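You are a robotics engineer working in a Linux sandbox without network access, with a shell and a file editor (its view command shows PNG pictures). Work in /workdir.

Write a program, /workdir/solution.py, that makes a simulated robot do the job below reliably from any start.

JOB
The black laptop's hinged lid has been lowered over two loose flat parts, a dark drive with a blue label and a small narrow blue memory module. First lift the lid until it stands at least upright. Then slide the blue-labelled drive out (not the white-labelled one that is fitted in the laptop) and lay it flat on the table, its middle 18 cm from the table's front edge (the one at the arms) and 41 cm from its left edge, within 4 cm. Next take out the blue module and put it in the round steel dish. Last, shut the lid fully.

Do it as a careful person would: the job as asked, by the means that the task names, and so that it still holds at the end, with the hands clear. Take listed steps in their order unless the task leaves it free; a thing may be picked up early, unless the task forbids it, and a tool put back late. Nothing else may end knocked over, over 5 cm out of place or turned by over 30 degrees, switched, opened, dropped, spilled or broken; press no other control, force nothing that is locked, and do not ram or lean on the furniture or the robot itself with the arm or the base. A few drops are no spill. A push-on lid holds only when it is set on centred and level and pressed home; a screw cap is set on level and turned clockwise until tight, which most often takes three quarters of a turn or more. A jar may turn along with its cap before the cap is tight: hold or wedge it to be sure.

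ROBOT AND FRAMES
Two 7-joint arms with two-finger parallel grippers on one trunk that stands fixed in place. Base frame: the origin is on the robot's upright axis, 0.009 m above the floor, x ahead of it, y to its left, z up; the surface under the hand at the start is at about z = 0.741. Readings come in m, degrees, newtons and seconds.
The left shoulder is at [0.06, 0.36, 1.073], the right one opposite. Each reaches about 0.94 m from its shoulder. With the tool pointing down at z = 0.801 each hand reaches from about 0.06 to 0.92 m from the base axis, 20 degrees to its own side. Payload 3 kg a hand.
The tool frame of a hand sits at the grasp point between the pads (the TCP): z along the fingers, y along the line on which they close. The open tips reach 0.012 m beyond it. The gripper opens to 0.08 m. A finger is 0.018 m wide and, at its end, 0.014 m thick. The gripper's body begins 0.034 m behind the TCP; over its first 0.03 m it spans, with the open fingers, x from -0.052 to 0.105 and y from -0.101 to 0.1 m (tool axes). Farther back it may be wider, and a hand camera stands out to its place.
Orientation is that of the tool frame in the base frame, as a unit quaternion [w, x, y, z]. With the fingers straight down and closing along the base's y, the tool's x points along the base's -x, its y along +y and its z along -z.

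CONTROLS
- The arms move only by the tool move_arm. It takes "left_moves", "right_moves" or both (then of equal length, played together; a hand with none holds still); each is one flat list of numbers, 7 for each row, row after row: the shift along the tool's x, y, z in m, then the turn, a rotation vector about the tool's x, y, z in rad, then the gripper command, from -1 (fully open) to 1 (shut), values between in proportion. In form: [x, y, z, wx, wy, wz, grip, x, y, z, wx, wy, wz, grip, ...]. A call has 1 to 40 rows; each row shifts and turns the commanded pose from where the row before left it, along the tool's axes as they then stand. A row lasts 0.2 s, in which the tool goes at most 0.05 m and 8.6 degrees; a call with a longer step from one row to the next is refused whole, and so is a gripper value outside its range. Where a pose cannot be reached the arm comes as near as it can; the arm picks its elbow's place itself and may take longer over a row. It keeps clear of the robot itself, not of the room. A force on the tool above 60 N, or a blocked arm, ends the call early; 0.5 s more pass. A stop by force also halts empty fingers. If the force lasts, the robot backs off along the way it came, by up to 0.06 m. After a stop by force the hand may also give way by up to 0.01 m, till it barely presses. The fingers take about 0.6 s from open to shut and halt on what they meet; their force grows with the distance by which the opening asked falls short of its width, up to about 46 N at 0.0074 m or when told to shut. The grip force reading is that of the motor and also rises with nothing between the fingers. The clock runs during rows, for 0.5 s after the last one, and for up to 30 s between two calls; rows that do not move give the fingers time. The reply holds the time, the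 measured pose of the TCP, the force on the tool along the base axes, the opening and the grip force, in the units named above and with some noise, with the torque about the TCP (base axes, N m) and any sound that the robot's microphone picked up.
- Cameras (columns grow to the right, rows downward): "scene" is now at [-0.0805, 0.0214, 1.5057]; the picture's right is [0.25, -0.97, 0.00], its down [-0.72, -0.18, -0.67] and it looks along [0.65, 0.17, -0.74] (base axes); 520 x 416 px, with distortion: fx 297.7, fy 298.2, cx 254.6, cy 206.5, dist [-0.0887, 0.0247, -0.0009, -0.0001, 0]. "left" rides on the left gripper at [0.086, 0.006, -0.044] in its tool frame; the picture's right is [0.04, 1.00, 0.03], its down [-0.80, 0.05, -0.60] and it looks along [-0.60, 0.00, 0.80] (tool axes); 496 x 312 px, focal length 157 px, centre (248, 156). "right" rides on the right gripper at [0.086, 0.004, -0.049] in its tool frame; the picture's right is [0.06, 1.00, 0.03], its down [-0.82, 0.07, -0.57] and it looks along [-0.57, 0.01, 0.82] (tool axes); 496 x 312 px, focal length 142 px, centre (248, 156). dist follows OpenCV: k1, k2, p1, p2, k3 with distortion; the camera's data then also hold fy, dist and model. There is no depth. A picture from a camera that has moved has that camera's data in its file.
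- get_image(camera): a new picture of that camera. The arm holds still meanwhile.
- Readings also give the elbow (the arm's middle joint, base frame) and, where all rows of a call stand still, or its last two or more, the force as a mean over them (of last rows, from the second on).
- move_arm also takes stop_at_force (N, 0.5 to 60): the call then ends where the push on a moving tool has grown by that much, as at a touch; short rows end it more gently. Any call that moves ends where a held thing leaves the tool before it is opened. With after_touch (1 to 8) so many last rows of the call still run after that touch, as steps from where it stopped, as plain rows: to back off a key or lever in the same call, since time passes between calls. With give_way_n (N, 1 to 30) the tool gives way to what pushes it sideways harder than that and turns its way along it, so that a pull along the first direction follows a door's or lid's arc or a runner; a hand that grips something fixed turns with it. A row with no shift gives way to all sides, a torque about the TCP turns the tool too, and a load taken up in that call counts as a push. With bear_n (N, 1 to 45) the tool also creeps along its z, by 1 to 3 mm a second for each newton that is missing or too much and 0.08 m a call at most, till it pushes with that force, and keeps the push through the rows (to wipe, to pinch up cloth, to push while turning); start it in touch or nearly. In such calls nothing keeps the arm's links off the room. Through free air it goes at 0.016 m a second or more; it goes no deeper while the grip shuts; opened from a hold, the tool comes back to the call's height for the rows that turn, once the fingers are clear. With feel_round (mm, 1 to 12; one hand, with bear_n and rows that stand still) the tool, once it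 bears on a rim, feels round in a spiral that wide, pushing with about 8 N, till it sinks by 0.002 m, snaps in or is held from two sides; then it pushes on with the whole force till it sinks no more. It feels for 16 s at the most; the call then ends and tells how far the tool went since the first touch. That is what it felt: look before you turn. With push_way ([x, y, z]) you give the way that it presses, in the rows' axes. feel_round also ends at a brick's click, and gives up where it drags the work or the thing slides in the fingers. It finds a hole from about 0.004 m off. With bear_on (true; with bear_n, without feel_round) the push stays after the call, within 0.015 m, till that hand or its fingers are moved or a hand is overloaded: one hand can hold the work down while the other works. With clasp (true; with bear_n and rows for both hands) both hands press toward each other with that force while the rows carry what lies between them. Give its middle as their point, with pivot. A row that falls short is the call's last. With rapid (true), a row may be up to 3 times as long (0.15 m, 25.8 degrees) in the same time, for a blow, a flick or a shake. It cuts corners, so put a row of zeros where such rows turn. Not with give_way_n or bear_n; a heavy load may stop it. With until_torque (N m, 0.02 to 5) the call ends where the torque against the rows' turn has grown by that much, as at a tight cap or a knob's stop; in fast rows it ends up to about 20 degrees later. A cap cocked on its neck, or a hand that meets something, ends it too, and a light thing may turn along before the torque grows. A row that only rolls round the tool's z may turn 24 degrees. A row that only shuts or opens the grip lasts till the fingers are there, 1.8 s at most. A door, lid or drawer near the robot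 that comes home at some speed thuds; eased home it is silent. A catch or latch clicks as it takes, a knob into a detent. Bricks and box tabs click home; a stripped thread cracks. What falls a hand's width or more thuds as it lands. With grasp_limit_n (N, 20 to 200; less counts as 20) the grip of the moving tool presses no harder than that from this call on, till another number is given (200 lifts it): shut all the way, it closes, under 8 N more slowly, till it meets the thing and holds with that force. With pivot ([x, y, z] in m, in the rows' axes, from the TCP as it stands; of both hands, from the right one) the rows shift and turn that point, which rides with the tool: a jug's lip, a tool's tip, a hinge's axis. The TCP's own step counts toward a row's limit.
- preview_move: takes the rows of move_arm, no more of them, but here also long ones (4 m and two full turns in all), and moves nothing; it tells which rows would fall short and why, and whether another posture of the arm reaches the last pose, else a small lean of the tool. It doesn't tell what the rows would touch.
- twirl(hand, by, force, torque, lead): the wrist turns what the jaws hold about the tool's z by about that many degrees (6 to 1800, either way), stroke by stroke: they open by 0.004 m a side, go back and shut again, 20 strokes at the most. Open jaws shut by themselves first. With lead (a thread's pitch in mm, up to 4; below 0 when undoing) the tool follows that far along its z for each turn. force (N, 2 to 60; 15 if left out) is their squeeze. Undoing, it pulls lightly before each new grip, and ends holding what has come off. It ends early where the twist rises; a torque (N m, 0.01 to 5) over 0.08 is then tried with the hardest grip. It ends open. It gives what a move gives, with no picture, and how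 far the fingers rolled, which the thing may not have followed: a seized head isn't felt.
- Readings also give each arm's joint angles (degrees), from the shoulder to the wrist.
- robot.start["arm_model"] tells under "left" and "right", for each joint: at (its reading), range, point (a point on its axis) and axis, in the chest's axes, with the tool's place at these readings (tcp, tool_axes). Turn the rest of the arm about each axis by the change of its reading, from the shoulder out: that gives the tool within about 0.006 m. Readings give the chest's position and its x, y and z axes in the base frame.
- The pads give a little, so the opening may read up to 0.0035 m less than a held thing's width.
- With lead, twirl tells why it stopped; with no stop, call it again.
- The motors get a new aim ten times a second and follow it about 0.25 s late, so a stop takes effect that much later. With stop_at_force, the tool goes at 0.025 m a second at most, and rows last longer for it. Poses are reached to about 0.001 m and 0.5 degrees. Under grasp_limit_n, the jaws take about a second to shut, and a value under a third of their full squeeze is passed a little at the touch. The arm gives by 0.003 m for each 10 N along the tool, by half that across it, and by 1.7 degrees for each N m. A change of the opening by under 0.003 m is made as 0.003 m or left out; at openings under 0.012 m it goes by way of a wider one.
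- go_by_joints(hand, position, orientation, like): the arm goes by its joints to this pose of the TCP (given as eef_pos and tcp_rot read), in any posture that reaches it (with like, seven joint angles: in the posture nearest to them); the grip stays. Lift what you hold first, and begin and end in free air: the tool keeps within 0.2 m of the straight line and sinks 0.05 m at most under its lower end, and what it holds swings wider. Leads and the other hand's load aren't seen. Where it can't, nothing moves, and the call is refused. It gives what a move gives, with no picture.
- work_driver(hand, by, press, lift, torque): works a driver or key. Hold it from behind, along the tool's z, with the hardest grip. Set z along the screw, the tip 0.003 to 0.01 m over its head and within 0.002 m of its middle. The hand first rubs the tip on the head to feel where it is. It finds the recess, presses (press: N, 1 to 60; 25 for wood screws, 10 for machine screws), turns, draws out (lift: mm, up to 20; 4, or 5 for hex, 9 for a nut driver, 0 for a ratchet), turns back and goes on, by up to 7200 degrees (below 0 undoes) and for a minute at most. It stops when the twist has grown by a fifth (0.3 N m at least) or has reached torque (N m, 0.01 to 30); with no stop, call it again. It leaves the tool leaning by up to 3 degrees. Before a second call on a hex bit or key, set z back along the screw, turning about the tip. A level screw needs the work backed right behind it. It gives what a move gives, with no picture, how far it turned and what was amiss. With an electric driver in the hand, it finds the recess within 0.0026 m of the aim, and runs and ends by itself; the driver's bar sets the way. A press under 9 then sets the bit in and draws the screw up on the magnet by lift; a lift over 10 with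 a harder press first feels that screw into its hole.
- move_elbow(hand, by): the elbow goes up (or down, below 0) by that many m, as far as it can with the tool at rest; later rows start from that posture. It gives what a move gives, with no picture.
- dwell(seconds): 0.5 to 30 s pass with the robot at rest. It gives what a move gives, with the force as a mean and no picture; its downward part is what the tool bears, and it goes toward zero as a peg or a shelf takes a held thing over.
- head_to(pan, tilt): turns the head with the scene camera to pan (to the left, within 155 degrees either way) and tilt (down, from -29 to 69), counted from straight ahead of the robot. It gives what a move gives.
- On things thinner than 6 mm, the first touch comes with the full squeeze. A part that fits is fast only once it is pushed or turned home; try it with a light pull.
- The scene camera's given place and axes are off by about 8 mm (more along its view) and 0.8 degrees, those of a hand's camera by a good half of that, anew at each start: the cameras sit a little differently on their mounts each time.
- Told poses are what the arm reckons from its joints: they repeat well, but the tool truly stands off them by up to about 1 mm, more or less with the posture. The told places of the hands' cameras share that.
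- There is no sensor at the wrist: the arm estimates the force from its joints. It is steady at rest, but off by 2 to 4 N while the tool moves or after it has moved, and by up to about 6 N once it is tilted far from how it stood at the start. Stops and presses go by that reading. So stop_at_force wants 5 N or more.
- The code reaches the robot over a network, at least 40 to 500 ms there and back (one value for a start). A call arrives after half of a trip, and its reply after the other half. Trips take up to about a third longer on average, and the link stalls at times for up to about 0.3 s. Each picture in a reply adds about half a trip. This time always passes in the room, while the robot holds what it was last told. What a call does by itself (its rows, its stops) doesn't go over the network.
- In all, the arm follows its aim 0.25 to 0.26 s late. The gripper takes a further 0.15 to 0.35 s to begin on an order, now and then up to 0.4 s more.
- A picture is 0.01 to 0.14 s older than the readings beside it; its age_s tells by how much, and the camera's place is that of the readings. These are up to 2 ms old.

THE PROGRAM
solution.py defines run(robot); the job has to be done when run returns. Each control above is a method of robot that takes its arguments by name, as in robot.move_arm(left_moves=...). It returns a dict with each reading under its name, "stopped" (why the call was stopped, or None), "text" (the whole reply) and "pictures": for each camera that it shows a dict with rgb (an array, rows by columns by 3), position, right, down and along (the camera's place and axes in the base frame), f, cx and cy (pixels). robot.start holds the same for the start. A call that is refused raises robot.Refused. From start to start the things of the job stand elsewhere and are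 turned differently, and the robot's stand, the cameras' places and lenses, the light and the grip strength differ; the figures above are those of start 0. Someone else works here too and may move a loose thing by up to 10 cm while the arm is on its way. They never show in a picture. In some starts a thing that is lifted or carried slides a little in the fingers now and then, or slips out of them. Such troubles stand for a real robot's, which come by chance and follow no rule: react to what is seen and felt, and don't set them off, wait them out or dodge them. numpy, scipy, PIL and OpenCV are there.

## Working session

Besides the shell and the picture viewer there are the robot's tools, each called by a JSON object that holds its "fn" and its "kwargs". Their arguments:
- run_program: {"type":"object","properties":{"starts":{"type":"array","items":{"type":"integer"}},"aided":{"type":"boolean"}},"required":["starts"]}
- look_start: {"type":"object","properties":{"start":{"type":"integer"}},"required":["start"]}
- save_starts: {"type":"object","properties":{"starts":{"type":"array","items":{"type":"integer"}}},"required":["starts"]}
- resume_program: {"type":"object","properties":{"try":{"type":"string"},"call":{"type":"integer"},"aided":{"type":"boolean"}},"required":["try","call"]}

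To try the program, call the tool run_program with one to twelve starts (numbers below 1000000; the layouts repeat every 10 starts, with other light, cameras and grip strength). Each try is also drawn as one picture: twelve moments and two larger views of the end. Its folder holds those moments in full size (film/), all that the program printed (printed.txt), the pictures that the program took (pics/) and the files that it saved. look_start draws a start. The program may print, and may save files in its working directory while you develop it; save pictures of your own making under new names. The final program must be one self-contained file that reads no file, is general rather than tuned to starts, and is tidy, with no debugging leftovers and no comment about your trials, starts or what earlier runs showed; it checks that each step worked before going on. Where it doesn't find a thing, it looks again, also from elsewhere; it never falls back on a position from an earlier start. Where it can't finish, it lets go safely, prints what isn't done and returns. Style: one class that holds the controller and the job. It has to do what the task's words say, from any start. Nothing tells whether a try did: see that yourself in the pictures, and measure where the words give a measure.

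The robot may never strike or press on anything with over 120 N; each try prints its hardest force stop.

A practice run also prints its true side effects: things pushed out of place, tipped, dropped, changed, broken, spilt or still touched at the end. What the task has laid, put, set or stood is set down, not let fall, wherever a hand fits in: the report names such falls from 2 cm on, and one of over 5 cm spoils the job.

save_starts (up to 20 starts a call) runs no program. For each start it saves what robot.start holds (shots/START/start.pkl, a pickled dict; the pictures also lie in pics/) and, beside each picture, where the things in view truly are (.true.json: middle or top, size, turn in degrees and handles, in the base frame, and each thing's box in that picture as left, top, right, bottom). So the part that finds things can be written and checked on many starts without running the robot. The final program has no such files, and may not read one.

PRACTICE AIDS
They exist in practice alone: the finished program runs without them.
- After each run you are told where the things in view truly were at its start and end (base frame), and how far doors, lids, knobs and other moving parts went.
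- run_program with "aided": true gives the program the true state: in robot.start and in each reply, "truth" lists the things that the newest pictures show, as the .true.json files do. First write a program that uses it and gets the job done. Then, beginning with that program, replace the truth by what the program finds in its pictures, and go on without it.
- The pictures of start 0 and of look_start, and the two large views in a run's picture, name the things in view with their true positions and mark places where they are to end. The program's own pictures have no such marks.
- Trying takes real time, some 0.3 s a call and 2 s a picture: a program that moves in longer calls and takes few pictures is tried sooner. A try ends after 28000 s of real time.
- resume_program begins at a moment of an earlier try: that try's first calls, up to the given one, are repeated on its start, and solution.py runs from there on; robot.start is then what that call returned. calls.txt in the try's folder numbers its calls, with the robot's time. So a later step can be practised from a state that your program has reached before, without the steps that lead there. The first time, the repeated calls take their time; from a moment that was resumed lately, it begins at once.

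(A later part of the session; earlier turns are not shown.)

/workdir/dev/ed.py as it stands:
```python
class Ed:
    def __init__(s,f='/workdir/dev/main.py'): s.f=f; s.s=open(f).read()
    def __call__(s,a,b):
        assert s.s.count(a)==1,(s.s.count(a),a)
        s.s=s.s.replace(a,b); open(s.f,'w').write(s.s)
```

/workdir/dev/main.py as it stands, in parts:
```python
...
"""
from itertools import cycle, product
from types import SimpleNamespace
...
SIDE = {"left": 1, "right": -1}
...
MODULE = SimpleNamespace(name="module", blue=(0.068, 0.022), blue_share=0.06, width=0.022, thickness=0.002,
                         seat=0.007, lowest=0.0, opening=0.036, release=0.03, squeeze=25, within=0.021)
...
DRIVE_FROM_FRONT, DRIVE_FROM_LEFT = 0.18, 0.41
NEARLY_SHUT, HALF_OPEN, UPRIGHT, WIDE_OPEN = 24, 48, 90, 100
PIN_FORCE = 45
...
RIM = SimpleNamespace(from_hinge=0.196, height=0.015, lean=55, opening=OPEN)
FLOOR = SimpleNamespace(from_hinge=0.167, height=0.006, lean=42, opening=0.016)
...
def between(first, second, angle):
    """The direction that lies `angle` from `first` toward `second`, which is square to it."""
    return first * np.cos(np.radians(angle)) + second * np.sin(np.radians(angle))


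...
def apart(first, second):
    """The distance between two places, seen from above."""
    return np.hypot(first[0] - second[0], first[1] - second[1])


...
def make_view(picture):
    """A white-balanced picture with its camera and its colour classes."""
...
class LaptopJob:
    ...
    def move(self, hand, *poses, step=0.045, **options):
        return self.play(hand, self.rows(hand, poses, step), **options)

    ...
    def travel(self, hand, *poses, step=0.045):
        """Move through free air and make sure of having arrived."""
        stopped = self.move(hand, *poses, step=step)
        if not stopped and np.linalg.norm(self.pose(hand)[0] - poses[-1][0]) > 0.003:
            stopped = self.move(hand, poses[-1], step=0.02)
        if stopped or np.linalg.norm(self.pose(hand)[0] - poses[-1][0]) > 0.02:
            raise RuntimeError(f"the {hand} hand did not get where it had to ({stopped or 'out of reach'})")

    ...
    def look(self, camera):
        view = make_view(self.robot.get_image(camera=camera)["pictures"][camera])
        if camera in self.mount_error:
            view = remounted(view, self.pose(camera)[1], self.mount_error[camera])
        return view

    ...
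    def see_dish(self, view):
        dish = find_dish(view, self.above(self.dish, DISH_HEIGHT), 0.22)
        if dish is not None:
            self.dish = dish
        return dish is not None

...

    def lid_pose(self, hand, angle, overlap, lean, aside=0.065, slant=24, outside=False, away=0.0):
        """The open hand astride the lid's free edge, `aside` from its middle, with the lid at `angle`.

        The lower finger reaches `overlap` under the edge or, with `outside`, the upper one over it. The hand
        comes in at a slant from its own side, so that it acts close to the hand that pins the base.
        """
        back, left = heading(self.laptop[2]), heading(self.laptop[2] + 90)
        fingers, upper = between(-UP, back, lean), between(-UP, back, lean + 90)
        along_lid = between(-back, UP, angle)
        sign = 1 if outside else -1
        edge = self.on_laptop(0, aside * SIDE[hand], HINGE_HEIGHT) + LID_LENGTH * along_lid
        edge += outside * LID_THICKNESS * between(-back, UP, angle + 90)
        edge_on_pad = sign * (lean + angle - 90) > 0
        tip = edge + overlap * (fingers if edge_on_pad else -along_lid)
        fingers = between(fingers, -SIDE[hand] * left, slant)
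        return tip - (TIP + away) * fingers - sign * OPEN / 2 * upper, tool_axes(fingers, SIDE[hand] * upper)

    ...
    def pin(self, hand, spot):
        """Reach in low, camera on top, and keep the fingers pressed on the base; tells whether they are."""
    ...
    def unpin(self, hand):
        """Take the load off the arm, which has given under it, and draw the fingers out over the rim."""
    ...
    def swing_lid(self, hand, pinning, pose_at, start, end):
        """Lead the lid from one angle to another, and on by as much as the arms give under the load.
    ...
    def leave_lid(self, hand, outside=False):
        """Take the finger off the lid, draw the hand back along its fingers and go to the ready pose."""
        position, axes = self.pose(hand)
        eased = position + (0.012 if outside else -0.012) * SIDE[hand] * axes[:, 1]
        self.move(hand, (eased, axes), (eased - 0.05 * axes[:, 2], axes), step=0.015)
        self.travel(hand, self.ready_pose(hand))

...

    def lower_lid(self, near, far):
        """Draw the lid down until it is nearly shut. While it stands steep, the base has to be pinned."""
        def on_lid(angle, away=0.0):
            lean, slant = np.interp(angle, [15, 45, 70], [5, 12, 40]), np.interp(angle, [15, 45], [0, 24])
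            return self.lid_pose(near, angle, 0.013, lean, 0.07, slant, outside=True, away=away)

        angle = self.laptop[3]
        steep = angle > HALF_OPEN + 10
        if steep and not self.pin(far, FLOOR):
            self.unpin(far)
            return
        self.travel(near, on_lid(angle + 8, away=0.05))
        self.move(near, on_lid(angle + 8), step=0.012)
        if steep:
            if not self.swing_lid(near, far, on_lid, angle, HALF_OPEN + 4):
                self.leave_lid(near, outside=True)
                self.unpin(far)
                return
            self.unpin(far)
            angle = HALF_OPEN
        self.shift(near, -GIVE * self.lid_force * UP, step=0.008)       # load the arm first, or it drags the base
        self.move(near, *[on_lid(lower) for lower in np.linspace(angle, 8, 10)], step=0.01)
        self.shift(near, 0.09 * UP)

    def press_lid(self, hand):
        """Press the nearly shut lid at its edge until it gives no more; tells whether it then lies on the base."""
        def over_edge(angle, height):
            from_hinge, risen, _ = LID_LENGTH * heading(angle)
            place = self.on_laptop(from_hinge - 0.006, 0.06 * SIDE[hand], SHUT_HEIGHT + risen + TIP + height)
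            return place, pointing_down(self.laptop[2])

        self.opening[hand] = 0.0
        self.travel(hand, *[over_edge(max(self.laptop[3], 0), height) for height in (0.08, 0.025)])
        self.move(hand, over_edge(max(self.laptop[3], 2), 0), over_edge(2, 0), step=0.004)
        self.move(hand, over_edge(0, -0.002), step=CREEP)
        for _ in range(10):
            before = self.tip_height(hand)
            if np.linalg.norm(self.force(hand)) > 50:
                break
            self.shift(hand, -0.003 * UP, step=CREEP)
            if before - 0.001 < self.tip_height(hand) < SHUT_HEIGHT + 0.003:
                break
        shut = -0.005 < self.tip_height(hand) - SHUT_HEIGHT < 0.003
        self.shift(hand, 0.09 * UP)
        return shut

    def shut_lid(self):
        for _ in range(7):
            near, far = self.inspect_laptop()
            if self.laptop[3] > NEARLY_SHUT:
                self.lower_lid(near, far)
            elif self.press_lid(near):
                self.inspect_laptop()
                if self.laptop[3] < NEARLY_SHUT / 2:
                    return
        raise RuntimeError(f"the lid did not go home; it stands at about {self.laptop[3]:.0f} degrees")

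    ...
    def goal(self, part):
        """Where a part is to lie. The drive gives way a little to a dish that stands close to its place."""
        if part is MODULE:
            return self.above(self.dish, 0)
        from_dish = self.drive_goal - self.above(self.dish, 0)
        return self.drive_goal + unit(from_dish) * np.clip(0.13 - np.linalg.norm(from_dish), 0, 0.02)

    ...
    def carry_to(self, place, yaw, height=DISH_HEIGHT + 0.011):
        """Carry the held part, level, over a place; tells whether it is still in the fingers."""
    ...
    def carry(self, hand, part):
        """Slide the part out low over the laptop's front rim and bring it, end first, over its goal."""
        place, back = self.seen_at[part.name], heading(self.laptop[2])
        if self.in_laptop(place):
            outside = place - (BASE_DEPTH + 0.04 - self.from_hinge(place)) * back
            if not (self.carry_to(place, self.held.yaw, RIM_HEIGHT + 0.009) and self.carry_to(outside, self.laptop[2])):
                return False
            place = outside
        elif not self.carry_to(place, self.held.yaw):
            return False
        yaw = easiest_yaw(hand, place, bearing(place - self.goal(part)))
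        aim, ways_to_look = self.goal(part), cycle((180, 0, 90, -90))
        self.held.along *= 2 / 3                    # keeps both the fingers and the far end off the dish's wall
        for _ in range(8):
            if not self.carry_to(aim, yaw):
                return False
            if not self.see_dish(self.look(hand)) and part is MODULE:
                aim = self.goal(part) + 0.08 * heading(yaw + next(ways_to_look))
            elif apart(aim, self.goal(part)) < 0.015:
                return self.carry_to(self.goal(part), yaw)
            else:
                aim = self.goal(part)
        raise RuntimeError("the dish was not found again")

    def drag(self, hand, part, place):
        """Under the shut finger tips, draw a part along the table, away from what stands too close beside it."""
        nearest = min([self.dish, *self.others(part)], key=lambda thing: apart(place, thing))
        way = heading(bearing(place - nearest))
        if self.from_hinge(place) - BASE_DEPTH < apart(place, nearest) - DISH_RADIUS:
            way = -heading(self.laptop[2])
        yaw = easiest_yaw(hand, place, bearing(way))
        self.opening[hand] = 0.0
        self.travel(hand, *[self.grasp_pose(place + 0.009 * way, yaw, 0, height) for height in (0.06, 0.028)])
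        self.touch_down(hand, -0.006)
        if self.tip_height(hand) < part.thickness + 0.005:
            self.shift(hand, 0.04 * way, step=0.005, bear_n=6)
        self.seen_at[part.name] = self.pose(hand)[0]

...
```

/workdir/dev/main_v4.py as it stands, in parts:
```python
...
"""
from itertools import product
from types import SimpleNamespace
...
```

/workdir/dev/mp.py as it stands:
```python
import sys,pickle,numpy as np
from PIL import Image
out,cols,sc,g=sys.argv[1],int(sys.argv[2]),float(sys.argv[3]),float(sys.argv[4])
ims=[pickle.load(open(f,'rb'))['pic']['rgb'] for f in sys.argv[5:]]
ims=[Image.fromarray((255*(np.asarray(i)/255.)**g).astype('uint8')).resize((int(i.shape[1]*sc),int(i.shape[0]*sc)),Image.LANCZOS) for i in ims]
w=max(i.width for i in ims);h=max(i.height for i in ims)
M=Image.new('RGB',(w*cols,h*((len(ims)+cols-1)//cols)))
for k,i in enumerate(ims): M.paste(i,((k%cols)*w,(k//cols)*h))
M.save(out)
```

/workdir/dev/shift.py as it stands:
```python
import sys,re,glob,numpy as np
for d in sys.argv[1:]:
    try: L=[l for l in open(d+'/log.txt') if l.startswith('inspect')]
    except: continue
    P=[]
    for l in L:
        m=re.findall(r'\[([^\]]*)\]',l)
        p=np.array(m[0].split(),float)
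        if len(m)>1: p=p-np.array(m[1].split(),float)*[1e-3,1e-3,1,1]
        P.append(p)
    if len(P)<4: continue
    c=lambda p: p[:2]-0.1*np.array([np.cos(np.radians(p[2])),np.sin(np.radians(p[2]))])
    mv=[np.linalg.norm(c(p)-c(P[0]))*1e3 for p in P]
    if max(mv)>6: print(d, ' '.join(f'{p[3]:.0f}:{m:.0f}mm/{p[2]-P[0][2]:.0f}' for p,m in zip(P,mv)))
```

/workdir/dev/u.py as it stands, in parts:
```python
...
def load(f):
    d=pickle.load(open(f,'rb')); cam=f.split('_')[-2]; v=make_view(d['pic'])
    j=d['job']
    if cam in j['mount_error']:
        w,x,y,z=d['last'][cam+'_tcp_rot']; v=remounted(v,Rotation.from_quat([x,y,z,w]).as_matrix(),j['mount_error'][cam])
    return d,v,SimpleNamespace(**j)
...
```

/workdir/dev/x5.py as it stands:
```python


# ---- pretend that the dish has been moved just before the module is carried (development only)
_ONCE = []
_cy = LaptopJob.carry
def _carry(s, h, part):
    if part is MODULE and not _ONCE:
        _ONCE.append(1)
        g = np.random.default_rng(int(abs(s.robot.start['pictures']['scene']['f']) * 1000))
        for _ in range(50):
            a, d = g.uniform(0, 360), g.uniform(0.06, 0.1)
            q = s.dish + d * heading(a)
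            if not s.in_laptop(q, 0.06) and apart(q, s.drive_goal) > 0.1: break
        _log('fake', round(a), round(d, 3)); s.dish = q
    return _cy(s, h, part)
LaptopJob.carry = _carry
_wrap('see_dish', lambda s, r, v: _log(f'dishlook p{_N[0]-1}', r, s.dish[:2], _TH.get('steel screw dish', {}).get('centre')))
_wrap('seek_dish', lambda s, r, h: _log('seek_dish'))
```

```bash
cd /workdir && python - <<'EOF'
import sys,re; sys.path.insert(0,'/workdir/dev')
from ed import Ed
e=Ed()
s=open('dev/main.py').read()
old=s[s.index('    def lower_lid(self'):s.index('    def press_lid(self')]
e(old,'''    def lower_lid(self, near, far):
        """Draw the lid down half way or, from there, by its corner until it is nearly shut.

        A steep lid would tip the base, which a pin on its floor prevents; a lower one would only drag it,
        and leaves room for a pin on the rim alone.
        """
        def on_lid(angle, away=0.0):
            lean = np.interp(angle, [15, 45, 70], [5, 12, 40])
            return self.lid_pose(near, angle, 0.013, lean, aside, outside=True, away=away)

        start = self.laptop[3]
        spot, aside, end = (FLOOR, 0.07, HALF_OPEN + 4) if start > HALF_OPEN + 14 else (RIM, 0.125, NEARLY_SHUT - 8)
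        if self.pin(far, spot):
            self.travel(near, on_lid(start + 8, away=0.05))
            self.move(near, on_lid(start + 8), step=0.012)
            self.swing_lid(near, far, on_lid, start, end)
            self.leave_lid(near, outside=True)
        self.unpin(far)

''')
e('NEARLY_SHUT, HALF_OPEN, UPRIGHT, WIDE_OPEN = 24, 48, 90, 100','NEARLY_SHUT, HALF_OPEN, UPRIGHT, WIDE_OPEN = 30, 48, 90, 100')
e('if self.laptop[3] < NEARLY_SHUT / 2:','if self.laptop[3] < NEARLY_SHUT / 3:')
e('aside=0.065, slant=24, outside=False','aside=0.065, outside=False')
e('fingers = between(fingers, -SIDE[hand] * left, slant)','fingers = between(fingers, -SIDE[hand] * left, 24)')
old=s[s.index('        aim, ways_to_look ='):s.index('    def drag(self')]
e(old,'''        self.held.along *= 2 / 3                    # keeps both the fingers and the far end off the dish's wall
        for _ in range(5):
            aim = self.goal(part)
            if not self.carry_to(aim, yaw):
                return False
            if not self.see_dish(self.look(hand)) and part is MODULE:
                if not self.carry_to(place, yaw):   # back, so that the arm does not hide the dish
                    return False
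                self.see_dish(self.look("scene"))
            elif apart(aim, self.goal(part)) < 0.015:
                return self.carry_to(self.goal(part), yaw)
        raise RuntimeError("the dish was not found again")

''')
e('from itertools import cycle, product','from itertools import product')
EOF
sed -i 's/if not s.in_laptop(q, 0.06) and/if q[0] > 0.31 and not s.in_laptop(q, 0.06) and/' dev/x5.py
cat dev/main.py dev/hook.py dev/x5.py > solution.py; python -c "import solution"; awk 'length>120' dev/main.py
```

```text
(no output)
```

{"fn": "run_program", "kwargs": {"starts": [86,33,42,68,59,80,85,87], "aided": true}}

```text
start 86: the program ran to its end; ended at 422 s after 184 calls; force stops 0; side effects: none; picture: runs/027_start86/film.png
truly, at the start (base frame, m): laptop screen lid middle [0.778, 0.026, 0.801], turned to 15.0 degrees (shut 0.0, open 130.0); solid state drive middle [0.773, -0.072, 0.769], turned 144.0 degrees; table front strip top [0.444, -0.39, 0.756], turned -87.0 degrees; steel screw dish middle [0.402, 0.092, 0.767], turned 103.0 degrees; tweezer leaf middle [0.705, -0.238, 0.761], turned to -0.0 degrees (shut 0.0, open 3.0); steel tweezers middle [0.705, -0.233, 0.756], turned 91.0 degrees
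truly, at the end (base frame, m): laptop screen lid middle [0.77, 0.026, 0.776], turned to -0.0 degrees (shut 0.0, open 130.0); solid state drive middle [0.486, -0.086, 0.759], turned 84.0 degrees; table front strip top [0.444, -0.39, 0.756], turned -87.0 degrees; blue memory module middle [0.401, 0.093, 0.761], turned -2.0 degrees; steel screw dish middle [0.402, 0.091, 0.767], turned 103.0 degrees; clear purple screwdriver middle [0.63, 0.199, 0.761], turned 34.0 degrees; old laptop keyboard middle [0.682, -0.565, 0.759], turned -122.0 degrees
truly, parts that move: laptop screen lid turns from 0 (shut) to 130 (open) degrees: 15 at the start, -0 to 101.6 on the way, -0 at the end; tweezer leaf turns from 0 (shut) to 3 (open) degrees: -0 at the start, -0 to -0 on the way, -0 at the end
Done: the drive lies on the table, the module is in the dish and the lid is shut.

start 33: the program ran to its end; ended at 347 s after 194 calls; force stops 0; side effects: none; picture: runs/027_start33/film.png
truly, at the start (base frame, m): laptop screen lid middle [0.778, 0.003, 0.794], turned to 15.0 degrees (shut 0.0, open 130.0); solid state drive middle [0.714, -0.069, 0.762], turned 38.0 degrees; table front strip top [0.4, -0.374, 0.748], turned -93.0 degrees; steel screw dish middle [0.456, 0.103, 0.759], turned -63.0 degrees; tweezer leaf middle [0.626, -0.222, 0.753], turned to -0.0 degrees (shut 0.0, open 3.0); steel tweezers middle [0.626, -0.217, 0.749], turned 88.0 degrees; yellow-capped precision screwdriver middle [0.72, -0.291, 0.753], turned 27.0 degrees; long black and orange screwdriver middle [0.813, -0.192, 0.756], turned -1.0 degrees; thick black screwdriver middle [0.807, -0.209, 0.758], turned 3.0 degrees; right laptop speaker middle [0.674, -0.029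, 0.755], turned -106.0 degrees; slim pink screwdriver middle [0.767, -0.24, 0.752], turned -178.0 degrees
truly, at the end (base frame, m): laptop screen lid middle [0.811, -0.009, 0.845], turned to 52.6 degrees (shut 0.0, open 130.0); solid state drive middle [0.471, -0.078, 0.751], turned 104.0 degrees; table front strip top [0.4, -0.374, 0.748], turned -93.0 degrees; blue memory module middle [0.453, 0.101, 0.753], turned -159.0 degrees; steel screw dish middle [0.457, 0.103, 0.759], turned -62.0 degrees; old laptop keyboard middle [0.609, -0.575, 0.751], turned -147.0 degrees; tweezer leaf middle [0.626, -0.222, 0.753], turned to -0.0 degrees (shut 0.0, open 3.0); steel tweezers middle [0.626, -0.217, 0.749], turned 88.0 degrees; laptop top case middle [0.613, -0.581, 0.752], turned -147.0 degrees; silver foil tape middle [0.609, -0.614, 0.754], turned to -0.0 degrees (shut 0.0, open 150.0); clear purple screwdriver middle [0.68, 0.202, 0.753], turned 19.0 degrees; yellow-capped precision screwdriver middle [0.72, -0.291, 0.753], turned 27.0 degrees
truly, parts that move: laptop screen lid turns from 0 (shut) to 130 (open) degrees: 15 at the start, 14.5 to 98.4 on the way, 52.6 at the end; tweezer leaf turns from 0 (shut) to 3 (open) degrees: -0 at the start, -0 to -0 on the way, -0 at the end; silver foil tape turns from 0 (shut) to 150 (open) degrees: -0 at the start, -0 to -0 on the way, -0 at the end
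Stopped: the lid did not go home; it stands at about -10 degrees. Not done: shut the lid; check that both parts still lie in their places; draw the hands back.

start 42: the program ran to its end; ended at 345 s after 174 calls; force stops 0; side effects: none; picture: runs/027_start42/film.png
truly, at the start (base frame, m): laptop screen lid middle [0.789, -0.01, 0.795], turned to 15.0 degrees (shut 0.0, open 130.0); solid state drive middle [0.769, -0.082, 0.762], turned 87.0 degrees; table front strip top [0.388, -0.373, 0.749], turned -97.0 degrees; steel screw dish middle [0.501, 0.232, 0.76], turned -104.0 degrees; tweezer leaf middle [0.622, -0.33, 0.754], turned to -0.0 degrees (shut 0.0, open 3.0); clear purple screwdriver middle [0.771, 0.209, 0.754], turned -9.0 degrees; steel tweezers middle [0.623, -0.324, 0.75], turned 81.0 degrees
truly, at the end (base frame, m): laptop screen lid middle [0.784, -0.017, 0.77], turned to -0.0 degrees (shut 0.0, open 130.0); solid state drive middle [0.48, -0.082, 0.753], turned 88.0 degrees; table front strip top [0.388, -0.373, 0.749], turned -97.0 degrees; blue memory module middle [0.501, 0.232, 0.754], turned 116.0 degrees; steel screw dish middle [0.501, 0.232, 0.76], turned -104.0 degrees; tweezer leaf middle [0.622, -0.33, 0.754], turned to -0.0 degrees (shut 0.0, open 3.0); steel tweezers middle [0.623, -0.324, 0.75], turned 81.0 degrees; old laptop keyboard middle [0.573, -0.588, 0.752], turned -94.0 degrees; laptop top case middle [0.58, -0.588, 0.753], turned -94.0 degrees; silver foil tape middle [0.604, -0.612, 0.755], turned to -0.0 degrees (shut 0.0, open 150.0); keyboard ribbon fold middle [0.655, -0.582, 0.765], turned to -1.6 degrees (shut 0.0, open 80.0); keyboard ribbon end middle [0.67, -0.581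, 0.771], turned to -0.0 degrees (shut 0.0, open 80.0)
truly, parts that move: laptop screen lid turns from 0 (shut) to 130 (open) degrees: 15 at the start, -0 to 96.3 on the way, -0 at the end; tweezer leaf turns from 0 (shut) to 3 (open) degrees: -0 at the start, -0 to -0 on the way, -0 at the end; silver foil tape turns from 0 (shut) to 150 (open) degrees: -0 at the start, -0 to -0 on the way, -0 at the end; keyboard ribbon fold turns from 0 (shut) to 80 (open) degrees: -1.6 at the start, -1.6 to -1.6 on the way, -1.6 at the end; keyboard ribbon end turns from 0 (shut) to 80 (open) degrees: -0 at the start, -0 to -0 on the way, -0 at the end
Done: the drive lies on the table, the module is in the dish and the lid is shut.

start 68: the program ran to its end; ended at 410 s after 192 calls; force stops 0; side effects: none; picture: runs/027_start68/film.png
truly, at the start (base frame, m): laptop screen lid middle [0.772, 0.025, 0.792], turned to 15.0 degrees (shut 0.0, open 130.0); solid state drive middle [0.728, -0.052, 0.76], turned -77.0 degrees; table front strip top [0.444, -0.38, 0.746], turned -88.0 degrees; steel screw dish middle [0.466, 0.23, 0.758], turned 151.0 degrees; tweezer leaf middle [0.676, -0.224, 0.751], turned to -0.0 degrees (shut 0.0, open 3.0); steel tweezers middle [0.68, -0.22, 0.747], turned 46.0 degrees; yellow-capped precision screwdriver middle [0.792, -0.25, 0.752], turned -4.0 degrees; long black and orange screwdriver middle [0.841, -0.165, 0.754], turned 4.0 degrees; thick black screwdriver middle [0.837, -0.182, 0.756], turned 8.0 degrees; clear purple screwdriver middle [0.658, 0.225, 0.751], turned 6.0 degrees; right laptop speaker middle [0.682, -0.036, 0.753], turned -89.0 degrees; slim pink screwdriver middle [0.816, -0.22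, 0.75], turned 176.0 degrees
truly, at the end (base frame, m): laptop screen lid middle [0.811, 0.028, 0.843], turned to 53.0 degrees (shut 0.0, open 130.0); solid state drive middle [0.49, -0.077, 0.75], turned -81.0 degrees; table front strip top [0.444, -0.38, 0.746], turned -88.0 degrees; blue memory module middle [0.464, 0.23, 0.752], turned 163.0 degrees; steel screw dish middle [0.466, 0.23, 0.758], turned 151.0 degrees; old laptop keyboard middle [0.652, -0.553, 0.749], turned -115.0 degrees; clear purple screwdriver middle [0.658, 0.225, 0.751], turned 6.0 degrees; laptop top case middle [0.659, -0.555, 0.751], turned -115.0 degrees
truly, parts that move: laptop screen lid turns from 0 (shut) to 130 (open) degrees: 15 at the start, 14.4 to 98.1 on the way, 53 at the end; tweezer leaf turns from 0 (shut) to 3 (open) degrees: -0 at the start, -0 to -0 on the way, -0 at the end; silver foil tape turns from 0 (shut) to 150 (open) degrees: -0 at the start, -0 to -0 on the way, -0 at the end
Stopped: the lid did not go home; it stands at about -4 degrees. Not done: shut the lid; check that both parts still lie in their places; draw the hands back.

start 59: the program ran to its end; ended at 404 s after 203 calls; force stops 0; side effects: none; picture: runs/027_start59/film.png
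truly, at the start (base frame, m): laptop screen lid middle [0.799, -0.05, 0.788], turned to 15.0 degrees (shut 0.0, open 130.0); solid state drive middle [0.774, -0.126, 0.757], turned -129.0 degrees; table front strip top [0.403, -0.416, 0.743], turned -97.0 degrees; steel screw dish middle [0.502, 0.139, 0.754], turned 114.0 degrees; clear purple screwdriver middle [0.67, 0.14, 0.748], turned 37.0 degrees
truly, at the end (base frame, m): laptop screen lid middle [0.793, -0.05, 0.763], turned to -0.0 degrees (shut 0.0, open 130.0); solid state drive middle [0.491, -0.127, 0.746], turned -96.0 degrees; table front strip top [0.403, -0.416, 0.743], turned -97.0 degrees; blue memory module middle [0.5, 0.141, 0.748], turned 130.0 degrees; steel screw dish middle [0.502, 0.139, 0.754], turned 114.0 degrees; tweezer leaf middle [0.665, -0.311, 0.748], turned to -0.0 degrees (shut 0.0, open 3.0); keyboard ribbon end middle [0.667, -0.552, 0.764], turned to -0.0 degrees (shut 0.0, open 80.0); keyboard ribbon fold middle [0.656, -0.563, 0.759], turned to -1.6 degrees (shut 0.0, open 80.0); old laptop keyboard middle [0.599, -0.621, 0.746], turned -53.0 degrees; laptop top case middle [0.604, -0.616, 0.747], turned -53.0 degrees; silver foil tape middle [0.637, -0.618, 0.749], turned to -0.0 degrees (shut 0.0, open 150.0)
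truly, parts that move: laptop screen lid turns from 0 (shut) to 130 (open) degrees: 15 at the start, -0 to 99.5 on the way, -0 at the end; tweezer leaf turns from 0 (shut) to 3 (open) degrees: -0 at the start, -0 to -0 on the way, -0 at the end; keyboard ribbon fold turns from 0 (shut) to 80 (open) degrees: -1.6 at the start, -1.6 to -1.6 on the way, -1.6 at the end; silver foil tape turns from 0 (shut) to 150 (open) degrees: -0 at the start, -0 to -0 on the way, -0 at the end; keyboard ribbon end turns from 0 (shut) to 80 (open) degrees: -0 at the start, -0 to -0 on the way, -0 at the end
Done: the drive lies on the table, the module is in the dish and the lid is shut.

start 80: the program ran to its end; ended at 344 s after 184 calls; force stops 0; side effects: none; picture: runs/027_start80/film.png
truly, at the start (base frame, m): laptop screen lid middle [0.736, 0.161, 0.787], turned to 15.0 degrees (shut 0.0, open 130.0); solid state drive middle [0.745, 0.078, 0.755], turned 166.0 degrees; table front strip top [0.43, -0.286, 0.741], turned -83.0 degrees; steel screw dish middle [0.31, 0.231, 0.752], turned -64.0 degrees; clear purple screwdriver middle [0.658, 0.37, 0.746], turned 61.0 degrees; tweezer leaf middle [0.63, -0.122, 0.746], turned to -0.0 degrees (shut 0.0, open 3.0); steel tweezers middle [0.633, -0.118, 0.742], turned 52.0 degrees; yellow-capped precision screwdriver middle [0.709, -0.161, 0.746], turned 30.0 degrees; green socket board middle [0.694, 0.295, 0.75], turned -58.0 degrees
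truly, at the end (base frame, m): laptop screen lid middle [0.764, 0.181, 0.836], turned to 51.2 degrees (shut 0.0, open 130.0); solid state drive middle [0.45, 0.02, 0.744], turned -90.0 degrees; table front strip top [0.43, -0.286, 0.741], turned -83.0 degrees; blue memory module middle [0.307, 0.232, 0.746], turned 145.0 degrees; steel screw dish middle [0.31, 0.231, 0.752], turned -64.0 degrees; clear purple screwdriver middle [0.658, 0.37, 0.746], turned 61.0 degrees; old laptop keyboard middle [0.675, -0.446, 0.744], turned -29.0 degrees; laptop top case middle [0.677, -0.439, 0.745], turned -29.0 degrees; keyboard ribbon fold middle [0.703, -0.369, 0.757], turned to -1.6 degrees (shut 0.0, open 80.0); keyboard ribbon end middle [0.708, -0.355, 0.763], turned to -0.0 degrees (shut 0.0, open 80.0); green socket board middle [0.693, 0.296, 0.75], turned -58.0 degrees
truly, parts that move: laptop screen lid turns from 0 (shut) to 130 (open) degrees: 15 at the start, 14.4 to 101.2 on the way, 51.2 at the end; tweezer leaf turns from 0 (shut) to 3 (open) degrees: -0 at the start, -0 to -0 on the way, -0 at the end; keyboard ribbon fold turns from 0 (shut) to 80 (open) degrees: -1.6 at the start, -1.6 to -1.6 on the way, -1.6 at the end; silver foil tape turns from 0 (shut) to 150 (open) degrees: -0 at the start, -0 to -0 on the way, -0 at the end; keyboard ribbon root turns from 0 (shut) to 80 (open) degrees: -1.8 at the start, -1.8 to -1.8 on the way, -1.8 at the end; keyboard ribbon end turns from 0 (shut) to 80 (open) degrees: -0 at the start, -0 to -0 on the way, -0 at the end
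Stopped: the lid did not go home; it stands at about -7 degrees. Not done: shut the lid; check that both parts still lie in their places; draw the hands back.

start 85: the program ran to its end; ended at 402 s after 180 calls; force stops 0; side effects: none; picture: runs/027_start85/film.png
truly, at the start (base frame, m): laptop screen lid middle [0.757, 0.078, 0.797], turned to 15.0 degrees (shut 0.0, open 130.0); solid state drive middle [0.746, -0.006, 0.766], turned -105.0 degrees; table front strip top [0.396, -0.324, 0.752], turned -90.0 degrees; steel screw dish middle [0.435, 0.113, 0.763], turned 167.0 degrees; tweezer leaf middle [0.646, -0.176, 0.757], turned to -0.0 degrees (shut 0.0, open 3.0); steel tweezers middle [0.649, -0.172, 0.752], turned 47.0 degrees; yellow-capped precision screwdriver middle [0.724, -0.23, 0.757], turned 35.0 degrees; right laptop speaker middle [0.695, -0.012, 0.758], turned -68.0 degrees; long black and orange screwdriver middle [0.799, -0.124, 0.76], turned 2.0 degrees; clear purple screwdriver middle [0.661, 0.292, 0.757], turned -19.0 degrees; thick black screwdriver middle [0.795, -0.141, 0.761], turned 6.0 degrees; slim pink screwdriver middle [0.756, -0.173, 0.755], turned -176.0 degrees; green socket board middle [0.738, 0.216, 0.761], turned -68.0 degrees; hard drive middle [0.765, -0.011, 0.758], turned -68.0 degrees; left laptop speaker middle [0.656, 0.102, 0.758], turned -68.0 degrees; memory module middle [0.7, 0.098, 0.759], turned -68.0 degrees
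truly, at the end (base frame, m): laptop screen lid middle [0.787, 0.091, 0.846], turned to 50.7 degrees (shut 0.0, open 130.0); solid state drive middle [0.453, -0.024, 0.755], turned -95.0 degrees; table front strip top [0.396, -0.324, 0.752], turned -90.0 degrees; blue memory module middle [0.433, 0.112, 0.757], turned -8.0 degrees; steel screw dish middle [0.435, 0.113, 0.763], turned 167.0 degrees; old laptop keyboard middle [0.604, -0.522, 0.755], turned -81.0 degrees; clear purple screwdriver middle [0.661, 0.292, 0.757], turned -19.0 degrees; laptop top case middle [0.611, -0.52, 0.756], turned -81.0 degrees; silver foil tape middle [0.639, -0.538, 0.758], turned to -0.0 degrees (shut 0.0, open 150.0); keyboard ribbon fold middle [0.682, -0.497, 0.768], turned to -1.6 degrees (shut 0.0, open 80.0); keyboard ribbon end middle [0.696, -0.493, 0.773], turned to -0.0 degrees (shut 0.0, open 80.0)
truly, parts that move: laptop screen lid turns from 0 (shut) to 130 (open) degrees: 15 at the start, 14.4 to 102.9 on the way, 50.7 at the end; tweezer leaf turns from 0 (shut) to 3 (open) degrees: -0 at the start, -0 to -0 on the way, -0 at the end; silver foil tape turns from 0 (shut) to 150 (open) degrees: -0 at the start, -0 to -0 on the way, -0 at the end; keyboard ribbon fold turns from 0 (shut) to 80 (open) degrees: -1.6 at the start, -1.6 to -1.6 on the way, -1.6 at the end; keyboard ribbon end turns from 0 (shut) to 80 (open) degrees: -0 at the start, -0 to -0 on the way, -0 at the end
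Stopped: the lid did not go home; it stands at about -9 degrees. Not done: shut the lid; check that both parts still lie in their places; draw the hands back.

start 87: the program ran to its end; ended at 395 s after 202 calls; force stops 0; side effects: none; picture: runs/027_start87/film.png
truly, at the start (base frame, m): laptop screen lid middle [0.785, 0.051, 0.795], turned to 15.0 degrees (shut 0.0, open 130.0); solid state drive middle [0.761, -0.022, 0.762], turned -167.0 degrees; table front strip top [0.434, -0.339, 0.749], turned -90.0 degrees; steel screw dish middle [0.486, 0.148, 0.76], turned 171.0 degrees; tweezer leaf middle [0.643, -0.182, 0.754], turned to -0.0 degrees (shut 0.0, open 3.0); steel tweezers middle [0.647, -0.178, 0.75], turned 44.0 degrees; right laptop speaker middle [0.693, -0.008, 0.756], turned -91.0 degrees; yellow-capped precision screwdriver middle [0.804, -0.219, 0.754], turned 1.0 degrees; long black and orange screwdriver middle [0.838, -0.139, 0.757], turned 2.0 degrees; thick black screwdriver middle [0.833, -0.156, 0.759], turned 6.0 degrees; hard drive middle [0.758, -0.034, 0.755], turned -91.0 degrees; slim pink screwdriver middle [0.794, -0.188, 0.753], turned -176.0 degrees
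truly, at the end (base frame, m): laptop screen lid middle [0.777, 0.051, 0.77], turned to -0.0 degrees (shut 0.0, open 130.0); solid state drive middle [0.492, -0.04, 0.752], turned -49.0 degrees; table front strip top [0.434, -0.339, 0.749], turned -90.0 degrees; blue memory module middle [0.484, 0.149, 0.754], turned -43.0 degrees; steel screw dish middle [0.486, 0.148, 0.76], turned 171.0 degrees; old laptop keyboard middle [0.647, -0.522, 0.752], turned -66.0 degrees; clear purple screwdriver middle [0.675, 0.286, 0.754], turned 12.0 degrees; laptop top case middle [0.653, -0.518, 0.753], turned -66.0 degrees
truly, parts that move: laptop screen lid turns from 0 (shut) to 130 (open) degrees: 15 at the start, -0 to 101.5 on the way, -0 at the end; tweezer leaf turns from 0 (shut) to 3 (open) degrees: -0 at the start, -0 to -0 on the way, -0 at the end; silver foil tape turns from 0 (shut) to 150 (open) degrees: -0 at the start, -0 to -0 on the way, -0 at the end; keyboard ribbon fold turns from 0 (shut) to 80 (open) degrees: -1.6 at the start, -1.6 to -1.6 on the way, -1.6 at the end; keyboard ribbon end turns from 0 (shut) to 80 (open) degrees: -0 at the start, -0 to -0 on the way, -0 at the end; keyboard ribbon root turns from 0 (shut) to 80 (open) degrees: -1.8 at the start, -1.8 to -1.8 on the way, -1.8 at the end
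Done: the drive lies on the table, the module is in the dish and the lid is shut.
```

```bash
cd /workdir && python dev/sm.py runs/027_* | cut -c1-420; python dev/shift.py runs/027_*; for s in 33 68 80 85 86 42; do grep inspect runs/027_start$s/log.txt | sed -n 4p; done; F=""; for s in 33 68 80 85 86 42; do p=$(grep inspect runs/027_start$s/log.txt | sed -n 4p | cut -d' ' -f2); F="$F $(ls runs/027_start$s/${p}_*)"; done; echo $F; python dev/mp.py dev/m.png 3 1 0.7 $F;  for r in runs/027_*; do echo $r; grep -A100 fake $r/log.txt | grep "fake\|dishlook\|seek_dish" | head -5; done
```

```text
33: Ir15 pin12.8 sw6N sw7N Ir97 pkr12.0 ok pkl8.5 ok Ir98 pin5.8 sw5N Ir-9(e[-0.4, -0.4, 0.1, -62.0] p20) NOTSHUT Ir-9(e[-1.3, -2.2, -0.2, -62.0] p21) NOTSHUT Ir-9(e[-1.5, -1.3, -0.0, -62.2] p22) NOTSHUT Ir-9(e[-1.5, -0.4, 0.0, -61.5] p23) NOTSHUT Ir-9(e[-1.5, -0.2, 0.0, -61.7] p24)(sh0.66 p24) NOTSHUT Ir-10(e[-1.8, -0.6, -0.1, -62.7] p25) NOTSHUT
42: Il16 CTrue(p5 [-0.7, -3.6, -0.4, 1.3] 0.73) pin11.7 sw2N sw2N Ir97(sh0.67 p6) pkr10.6 ok pkl8.7 ok Ir97 pin6.0 sw5N Ir54 pin12.8 sw8N Ir24 shut-2.3 Ir1
59: Il15 pin12.2 sw7N sw2N Il99 pkr11.6 ok lean10 pkl9.6 ok Il99 pin5.7 sw6N Il-6(e[-0.7, 0.3, 0.2, -57.9] p22) NOTSHUT Il-7(e[-1.1, 0.2, 0.3, -58.9] p23) NOTSHUT Il-6(e[-0.9, 0.2, 0.2, -58.3] p24) NOTSHUT Il52 pin12.4 sw6N Il21 shut4.3 Il-1
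68: Il15 pin15.3 sw2N sw3N Il97 pkr9.8 ok pkl7.7 ok Il97 pin5.3 sw4N Il6(e[0.8, 4.3, 0.8, -46.9] p20) NOTSHUT Il7(e[0.5, 5.6, 1.0, -46.6] p21) NOTSHUT Il19(e[1.3, 5.6, 1.0, -34.4] p22) NOTSHUT Il18(e[1.4, 5.8, 1.1, -34.9] p23) NOTSHUT Il-5(e[0.5, 5.7, 0.8, -58.6] p24) NOTSHUT Il-4(e[0.9, 5.8, 1.1, -57.4] p25) NOTSHUT
80: Il14 pin12.0 sw2N sw3N Il100 pkl11.5 ok pkl8.8 ok Il100 pin5.4 sw4N Il-5(e[-0.5, 4.1, 0.5, -56.3] p20) NOTSHUT Il-6(e[-0.7, 4.9, 0.6, -57.8] p21) NOTSHUT Il-6(e[-0.8, 4.8, 0.5, -57.8] p22) NOTSHUT Il-6(e[-0.9, 5.1, 0.6, -57.5] p23) NOTSHUT Il-6(e[-0.6, 4.5, 0.5, -57.1] p24) NOTSHUT Il-7(e[-0.5, 4.2, 0.5, -58.0] p25) NOTSHUT
85: Il15 pin11.2 sw8N sw7N Il102 pkr10.6 ok pkl8.6 ok Il102 pin5.4 sw2N Il-7(e[-1.4, -1.2, 0.2, -58.4] p21) NOTSHUT Il-8(e[-1.9, -0.4, 0.3, -58.8] p22) NOTSHUT Il-9(e[-1.9, -0.8, 0.3, -60.0] p23) NOTSHUT Il-8(e[-1.6, -0.8, 0.3, -58.7] p24) NOTSHUT Il-9(e[-1.7, -0.8, 0.3, -59.7] p25) NOTSHUT Il-9(e[-1.7, -0.8, 0.3, -59.3] p26) NOTSHUT
86: Il15 pin11.7 sw2N sw3N Il101 pkr13.9 ok pkl8.2 SLIP pkl8.0 ok Il101 pin5.4 sw9N Il52 pin11.6 sw7N Il20 shut11.6 Il0
87: Il15 CTrue(p6 [-0.1, -3.6, -0.4, -0.1] 0.55) pin11.3 sw4N sw2N Il101 pkr11.0 ok pkl8.0 ok Il101 pin5.6 sw3N Il52 pin12.1 sw5N Il21 shut12.6 Il-0 pkl44.5FAIL(w0.0796) pkl0.1 ok
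runs/027_start42 15:0mm/0 96:4mm/-1 96:4mm/-1 54:6mm/-2 22:8mm/-2 0:7mm/-2
runs/027_start86 15:0mm/0 101:1mm/-0 101:1mm/-0 52:3mm/1 20:7mm/1 -0:5mm/1
runs/027_start87 15:0mm/0 101:4mm/1 101:4mm/1 51:4mm/1 20:6mm/1 0:4mm/1
inspect p20 right [  0.8636  -0.0254 -16.7351  -8.9544] err [ -0.4  -0.4   0.1 -62. ] share 0.72
inspect p20 left [0.8678 0.0333 1.4194 6.4772] err [  0.8   4.3   0.8 -46.9] share 0.86
inspect p20 left [ 0.8135  0.2161 32.4726 -4.7847] err [ -0.5   4.1   0.5 -56.3] share 0.8
inspect p21 left [ 0.8406  0.1118 21.9397 -7.4457] err [ -1.4  -1.2   0.2 -58.4] share 0.86
inspect p22 left [ 0.8637  0.0581 20.0995 51.977 ] err [ 0.7  0.1  0.2 -0. ] share 0.75
inspect p20 right [ 0.8807 -0.0117 -0.3036 54.3296] err [-2.3  4.3 -0.3  0.6] share 0.73
runs/027_start33/p20_right_x.pkl runs/027_start68/p20_left_x.pkl runs/027_start80/p20_left_x.pkl runs/027_start85/p21_left_x.pkl runs/027_start86/p22_left_x.pkl runs/027_start42/p20_right_x.pkl
runs/027_start33
fake 329 0.08
dishlook p14 True [0.4572 0.102 ] [0.456, 0.103, 0.759]
dishlook p15 True [0.4556 0.1026] [0.456, 0.103, 0.759]
dishlook p17 True [0.4587 0.102 ] [0.457, 0.103, 0.759]
runs/027_start42
fake 54 0.062
dishlook p14 True [0.5014 0.2341] [0.501, 0.232, 0.76]
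dishlook p15 True [0.5    0.2331] [0.501, 0.232, 0.76]
dishlook p17 True [0.5013 0.2321] [0.501, 0.232, 0.76]
dishlook p24 False [0.5013 0.2321] [0.501, 0.232, 0.76]
runs/027_start59
fake 322 0.097
dishlook p14 False [0.5769 0.0748] [0.502, 0.139, 0.754]
dishlook p15 True [0.484  0.1535] [0.502, 0.139, 0.754]
dishlook p16 True [0.4994 0.1407] [0.502, 0.139, 0.754]
dishlook p17 True [0.4998 0.14  ] [0.502, 0.139, 0.754]
runs/027_start68
fake 281 0.094
dishlook p14 True [0.4637 0.2278] [0.466, 0.23, 0.758]
dishlook p15 True [0.4635 0.23  ] [0.466, 0.23, 0.758]
dishlook p17 True [0.466  0.2298] [0.466, 0.23, 0.758]
runs/027_start80
fake 67 0.084
dishlook p14 True [0.3108 0.2333] [0.31, 0.231, 0.752]
dishlook p15 True [0.3096 0.2321] [0.31, 0.231, 0.752]
dishlook p17 True [0.3111 0.2314] [0.31, 0.231, 0.752]
runs/027_start85
fake 170 0.095
dishlook p14 False [0.3419 0.1262] [0.435, 0.113, 0.763]
dishlook p15 True [0.4374 0.1116] [0.435, 0.113, 0.763]
dishlook p16 True [0.4343 0.1125] [0.435, 0.113, 0.763]
dishlook p18 True [0.436  0.1126] [0.435, 0.113, 0.763]
runs/027_start86
fake 334 0.087
dishlook p14 False [0.4799 0.05  ] [0.402, 0.092, 0.767]
dishlook p15 False [0.4799 0.05  ] [0.402, 0.092, 0.767]
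dishlook p16 True [0.4025 0.0906] [0.402, 0.092, 0.767]
dishlook p17 True [0.4007 0.0917] [0.402, 0.092, 0.767]
runs/027_start87
fake 79 0.098
dishlook p15 True [0.4883 0.151 ] [0.486, 0.148, 0.76]
dishlook p16 True [0.4855 0.1488] [0.486, 0.148, 0.76]
dishlook p18 True [0.4868 0.1478] [0.486, 0.148, 0.76]
dishlook p25 True [0.4851 0.1465] [0.486, 0.148, 0.76]
```

View /workdir/dev/m.png

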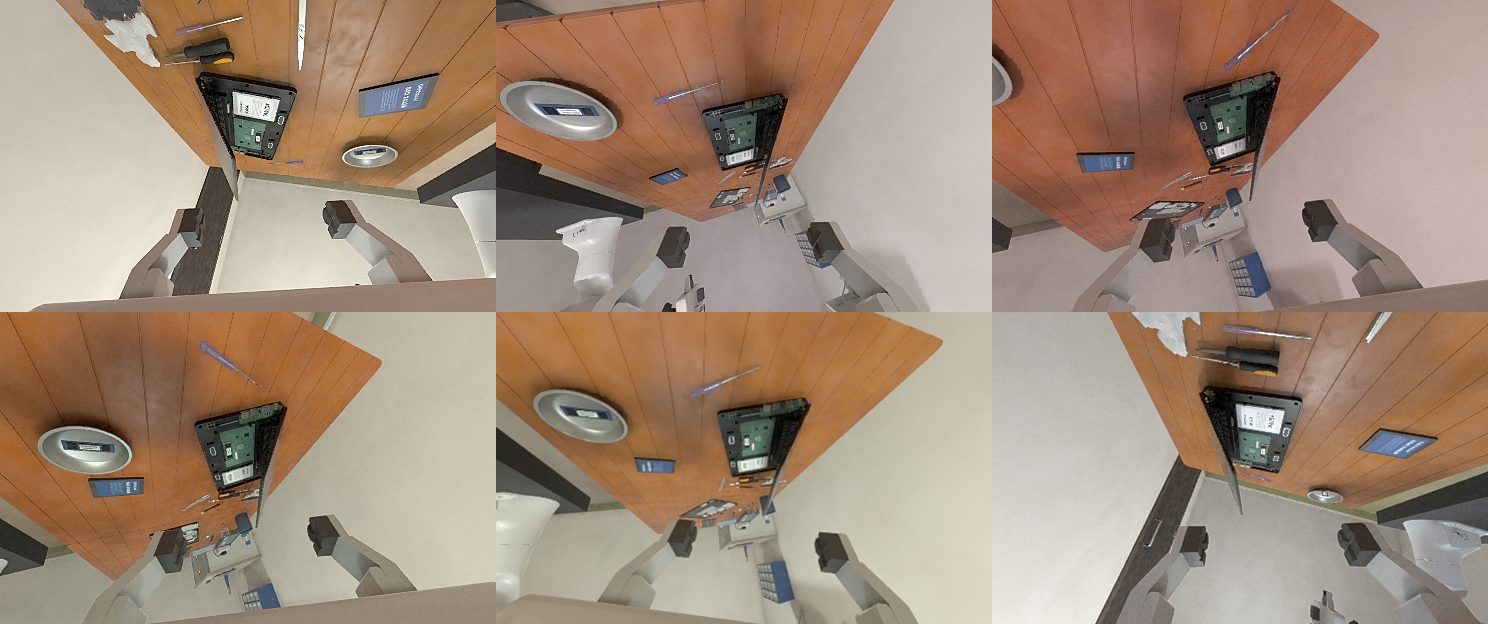

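```bash
cd /workdir && cat dev/u.py | head -40; python - <<'EOF'
import sys; sys.path.insert(0,'/workdir/dev')
import pickle,numpy as np,cv2,main as M
F='runs/027_start33/p20_right_x.pkl runs/027_start68/p20_left_x.pkl runs/027_start80/p20_left_x.pkl runs/027_start85/p21_left_x.pkl runs/027_start86/p22_left_x.pkl runs/027_start42/p20_right_x.pkl runs/027_start86/p25_left_x.pkl runs/027_start80/p04_left_x.pkl runs/027_start85/p04_left_x.pkl'.split()
T=[]
for f in F:
    d=pickle.load(open(f,'rb')); v=M.make_view(d['pic'])
    gr=(v.redness<-0.1)&(v.g>v.b)
    im=np.array(d['pic']['rgb']).copy(); im[gr]=[255,0,255]; T.append(im); print(f,gr.sum())
cv2.imwrite('dev/m.png',np.vstack([np.hstack(T[i:i+3]) for i in (0,3,6)])[...,::-1])
EOF
```

```text
import sys,pickle,glob,numpy as np,cv2
sys.path.insert(0,'/workdir/dev')
from main import *
from PIL import Image
np.set_printoptions(precision=4,suppress=True,linewidth=200)
def load(f):
    d=pickle.load(open(f,'rb')); cam=f.split('_')[-2]; v=make_view(d['pic'])
    j=d['job']
    if cam in j['mount_error']:
        w,x,y,z=d['last'][cam+'_tcp_rot']; v=remounted(v,Rotation.from_quat([x,y,z,w]).as_matrix(),j['mount_error'][cam])
    return d,v,SimpleNamespace(**j)
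def truelap(d):
    l=d['truth'].get('laptop screen lid')
    return np.array([*l['pivot'][:2], np.degrees(np.arctan2(-l['axis'][0], l['axis'][1])), l['now']])
def canvas(d,s=3,g=0.7):
    im=(255*(np.asarray(d['pic']['rgb'])/255.)**g).astype('uint8')
    return cv2.resize(im,None,fx=s,fy=s,interpolation=cv2.INTER_CUBIC)
def dots(im,px,c,s=3):
    for p in px: cv2.circle(im,(int((p[0]+.5)*s),int((p[1]+.5)*s)),2,c,-1)
runs/027_start33/p20_right_x.pkl 781
runs/027_start68/p20_left_x.pkl 855
runs/027_start80/p20_left_x.pkl 1457
runs/027_start85/p21_left_x.pkl 1340
runs/027_start86/p22_left_x.pkl 1098
runs/027_start42/p20_right_x.pkl 662
runs/027_start86/p25_left_x.pkl 0
runs/027_start80/p04_left_x.pkl 29
runs/027_start85/p04_left_x.pkl 14
```

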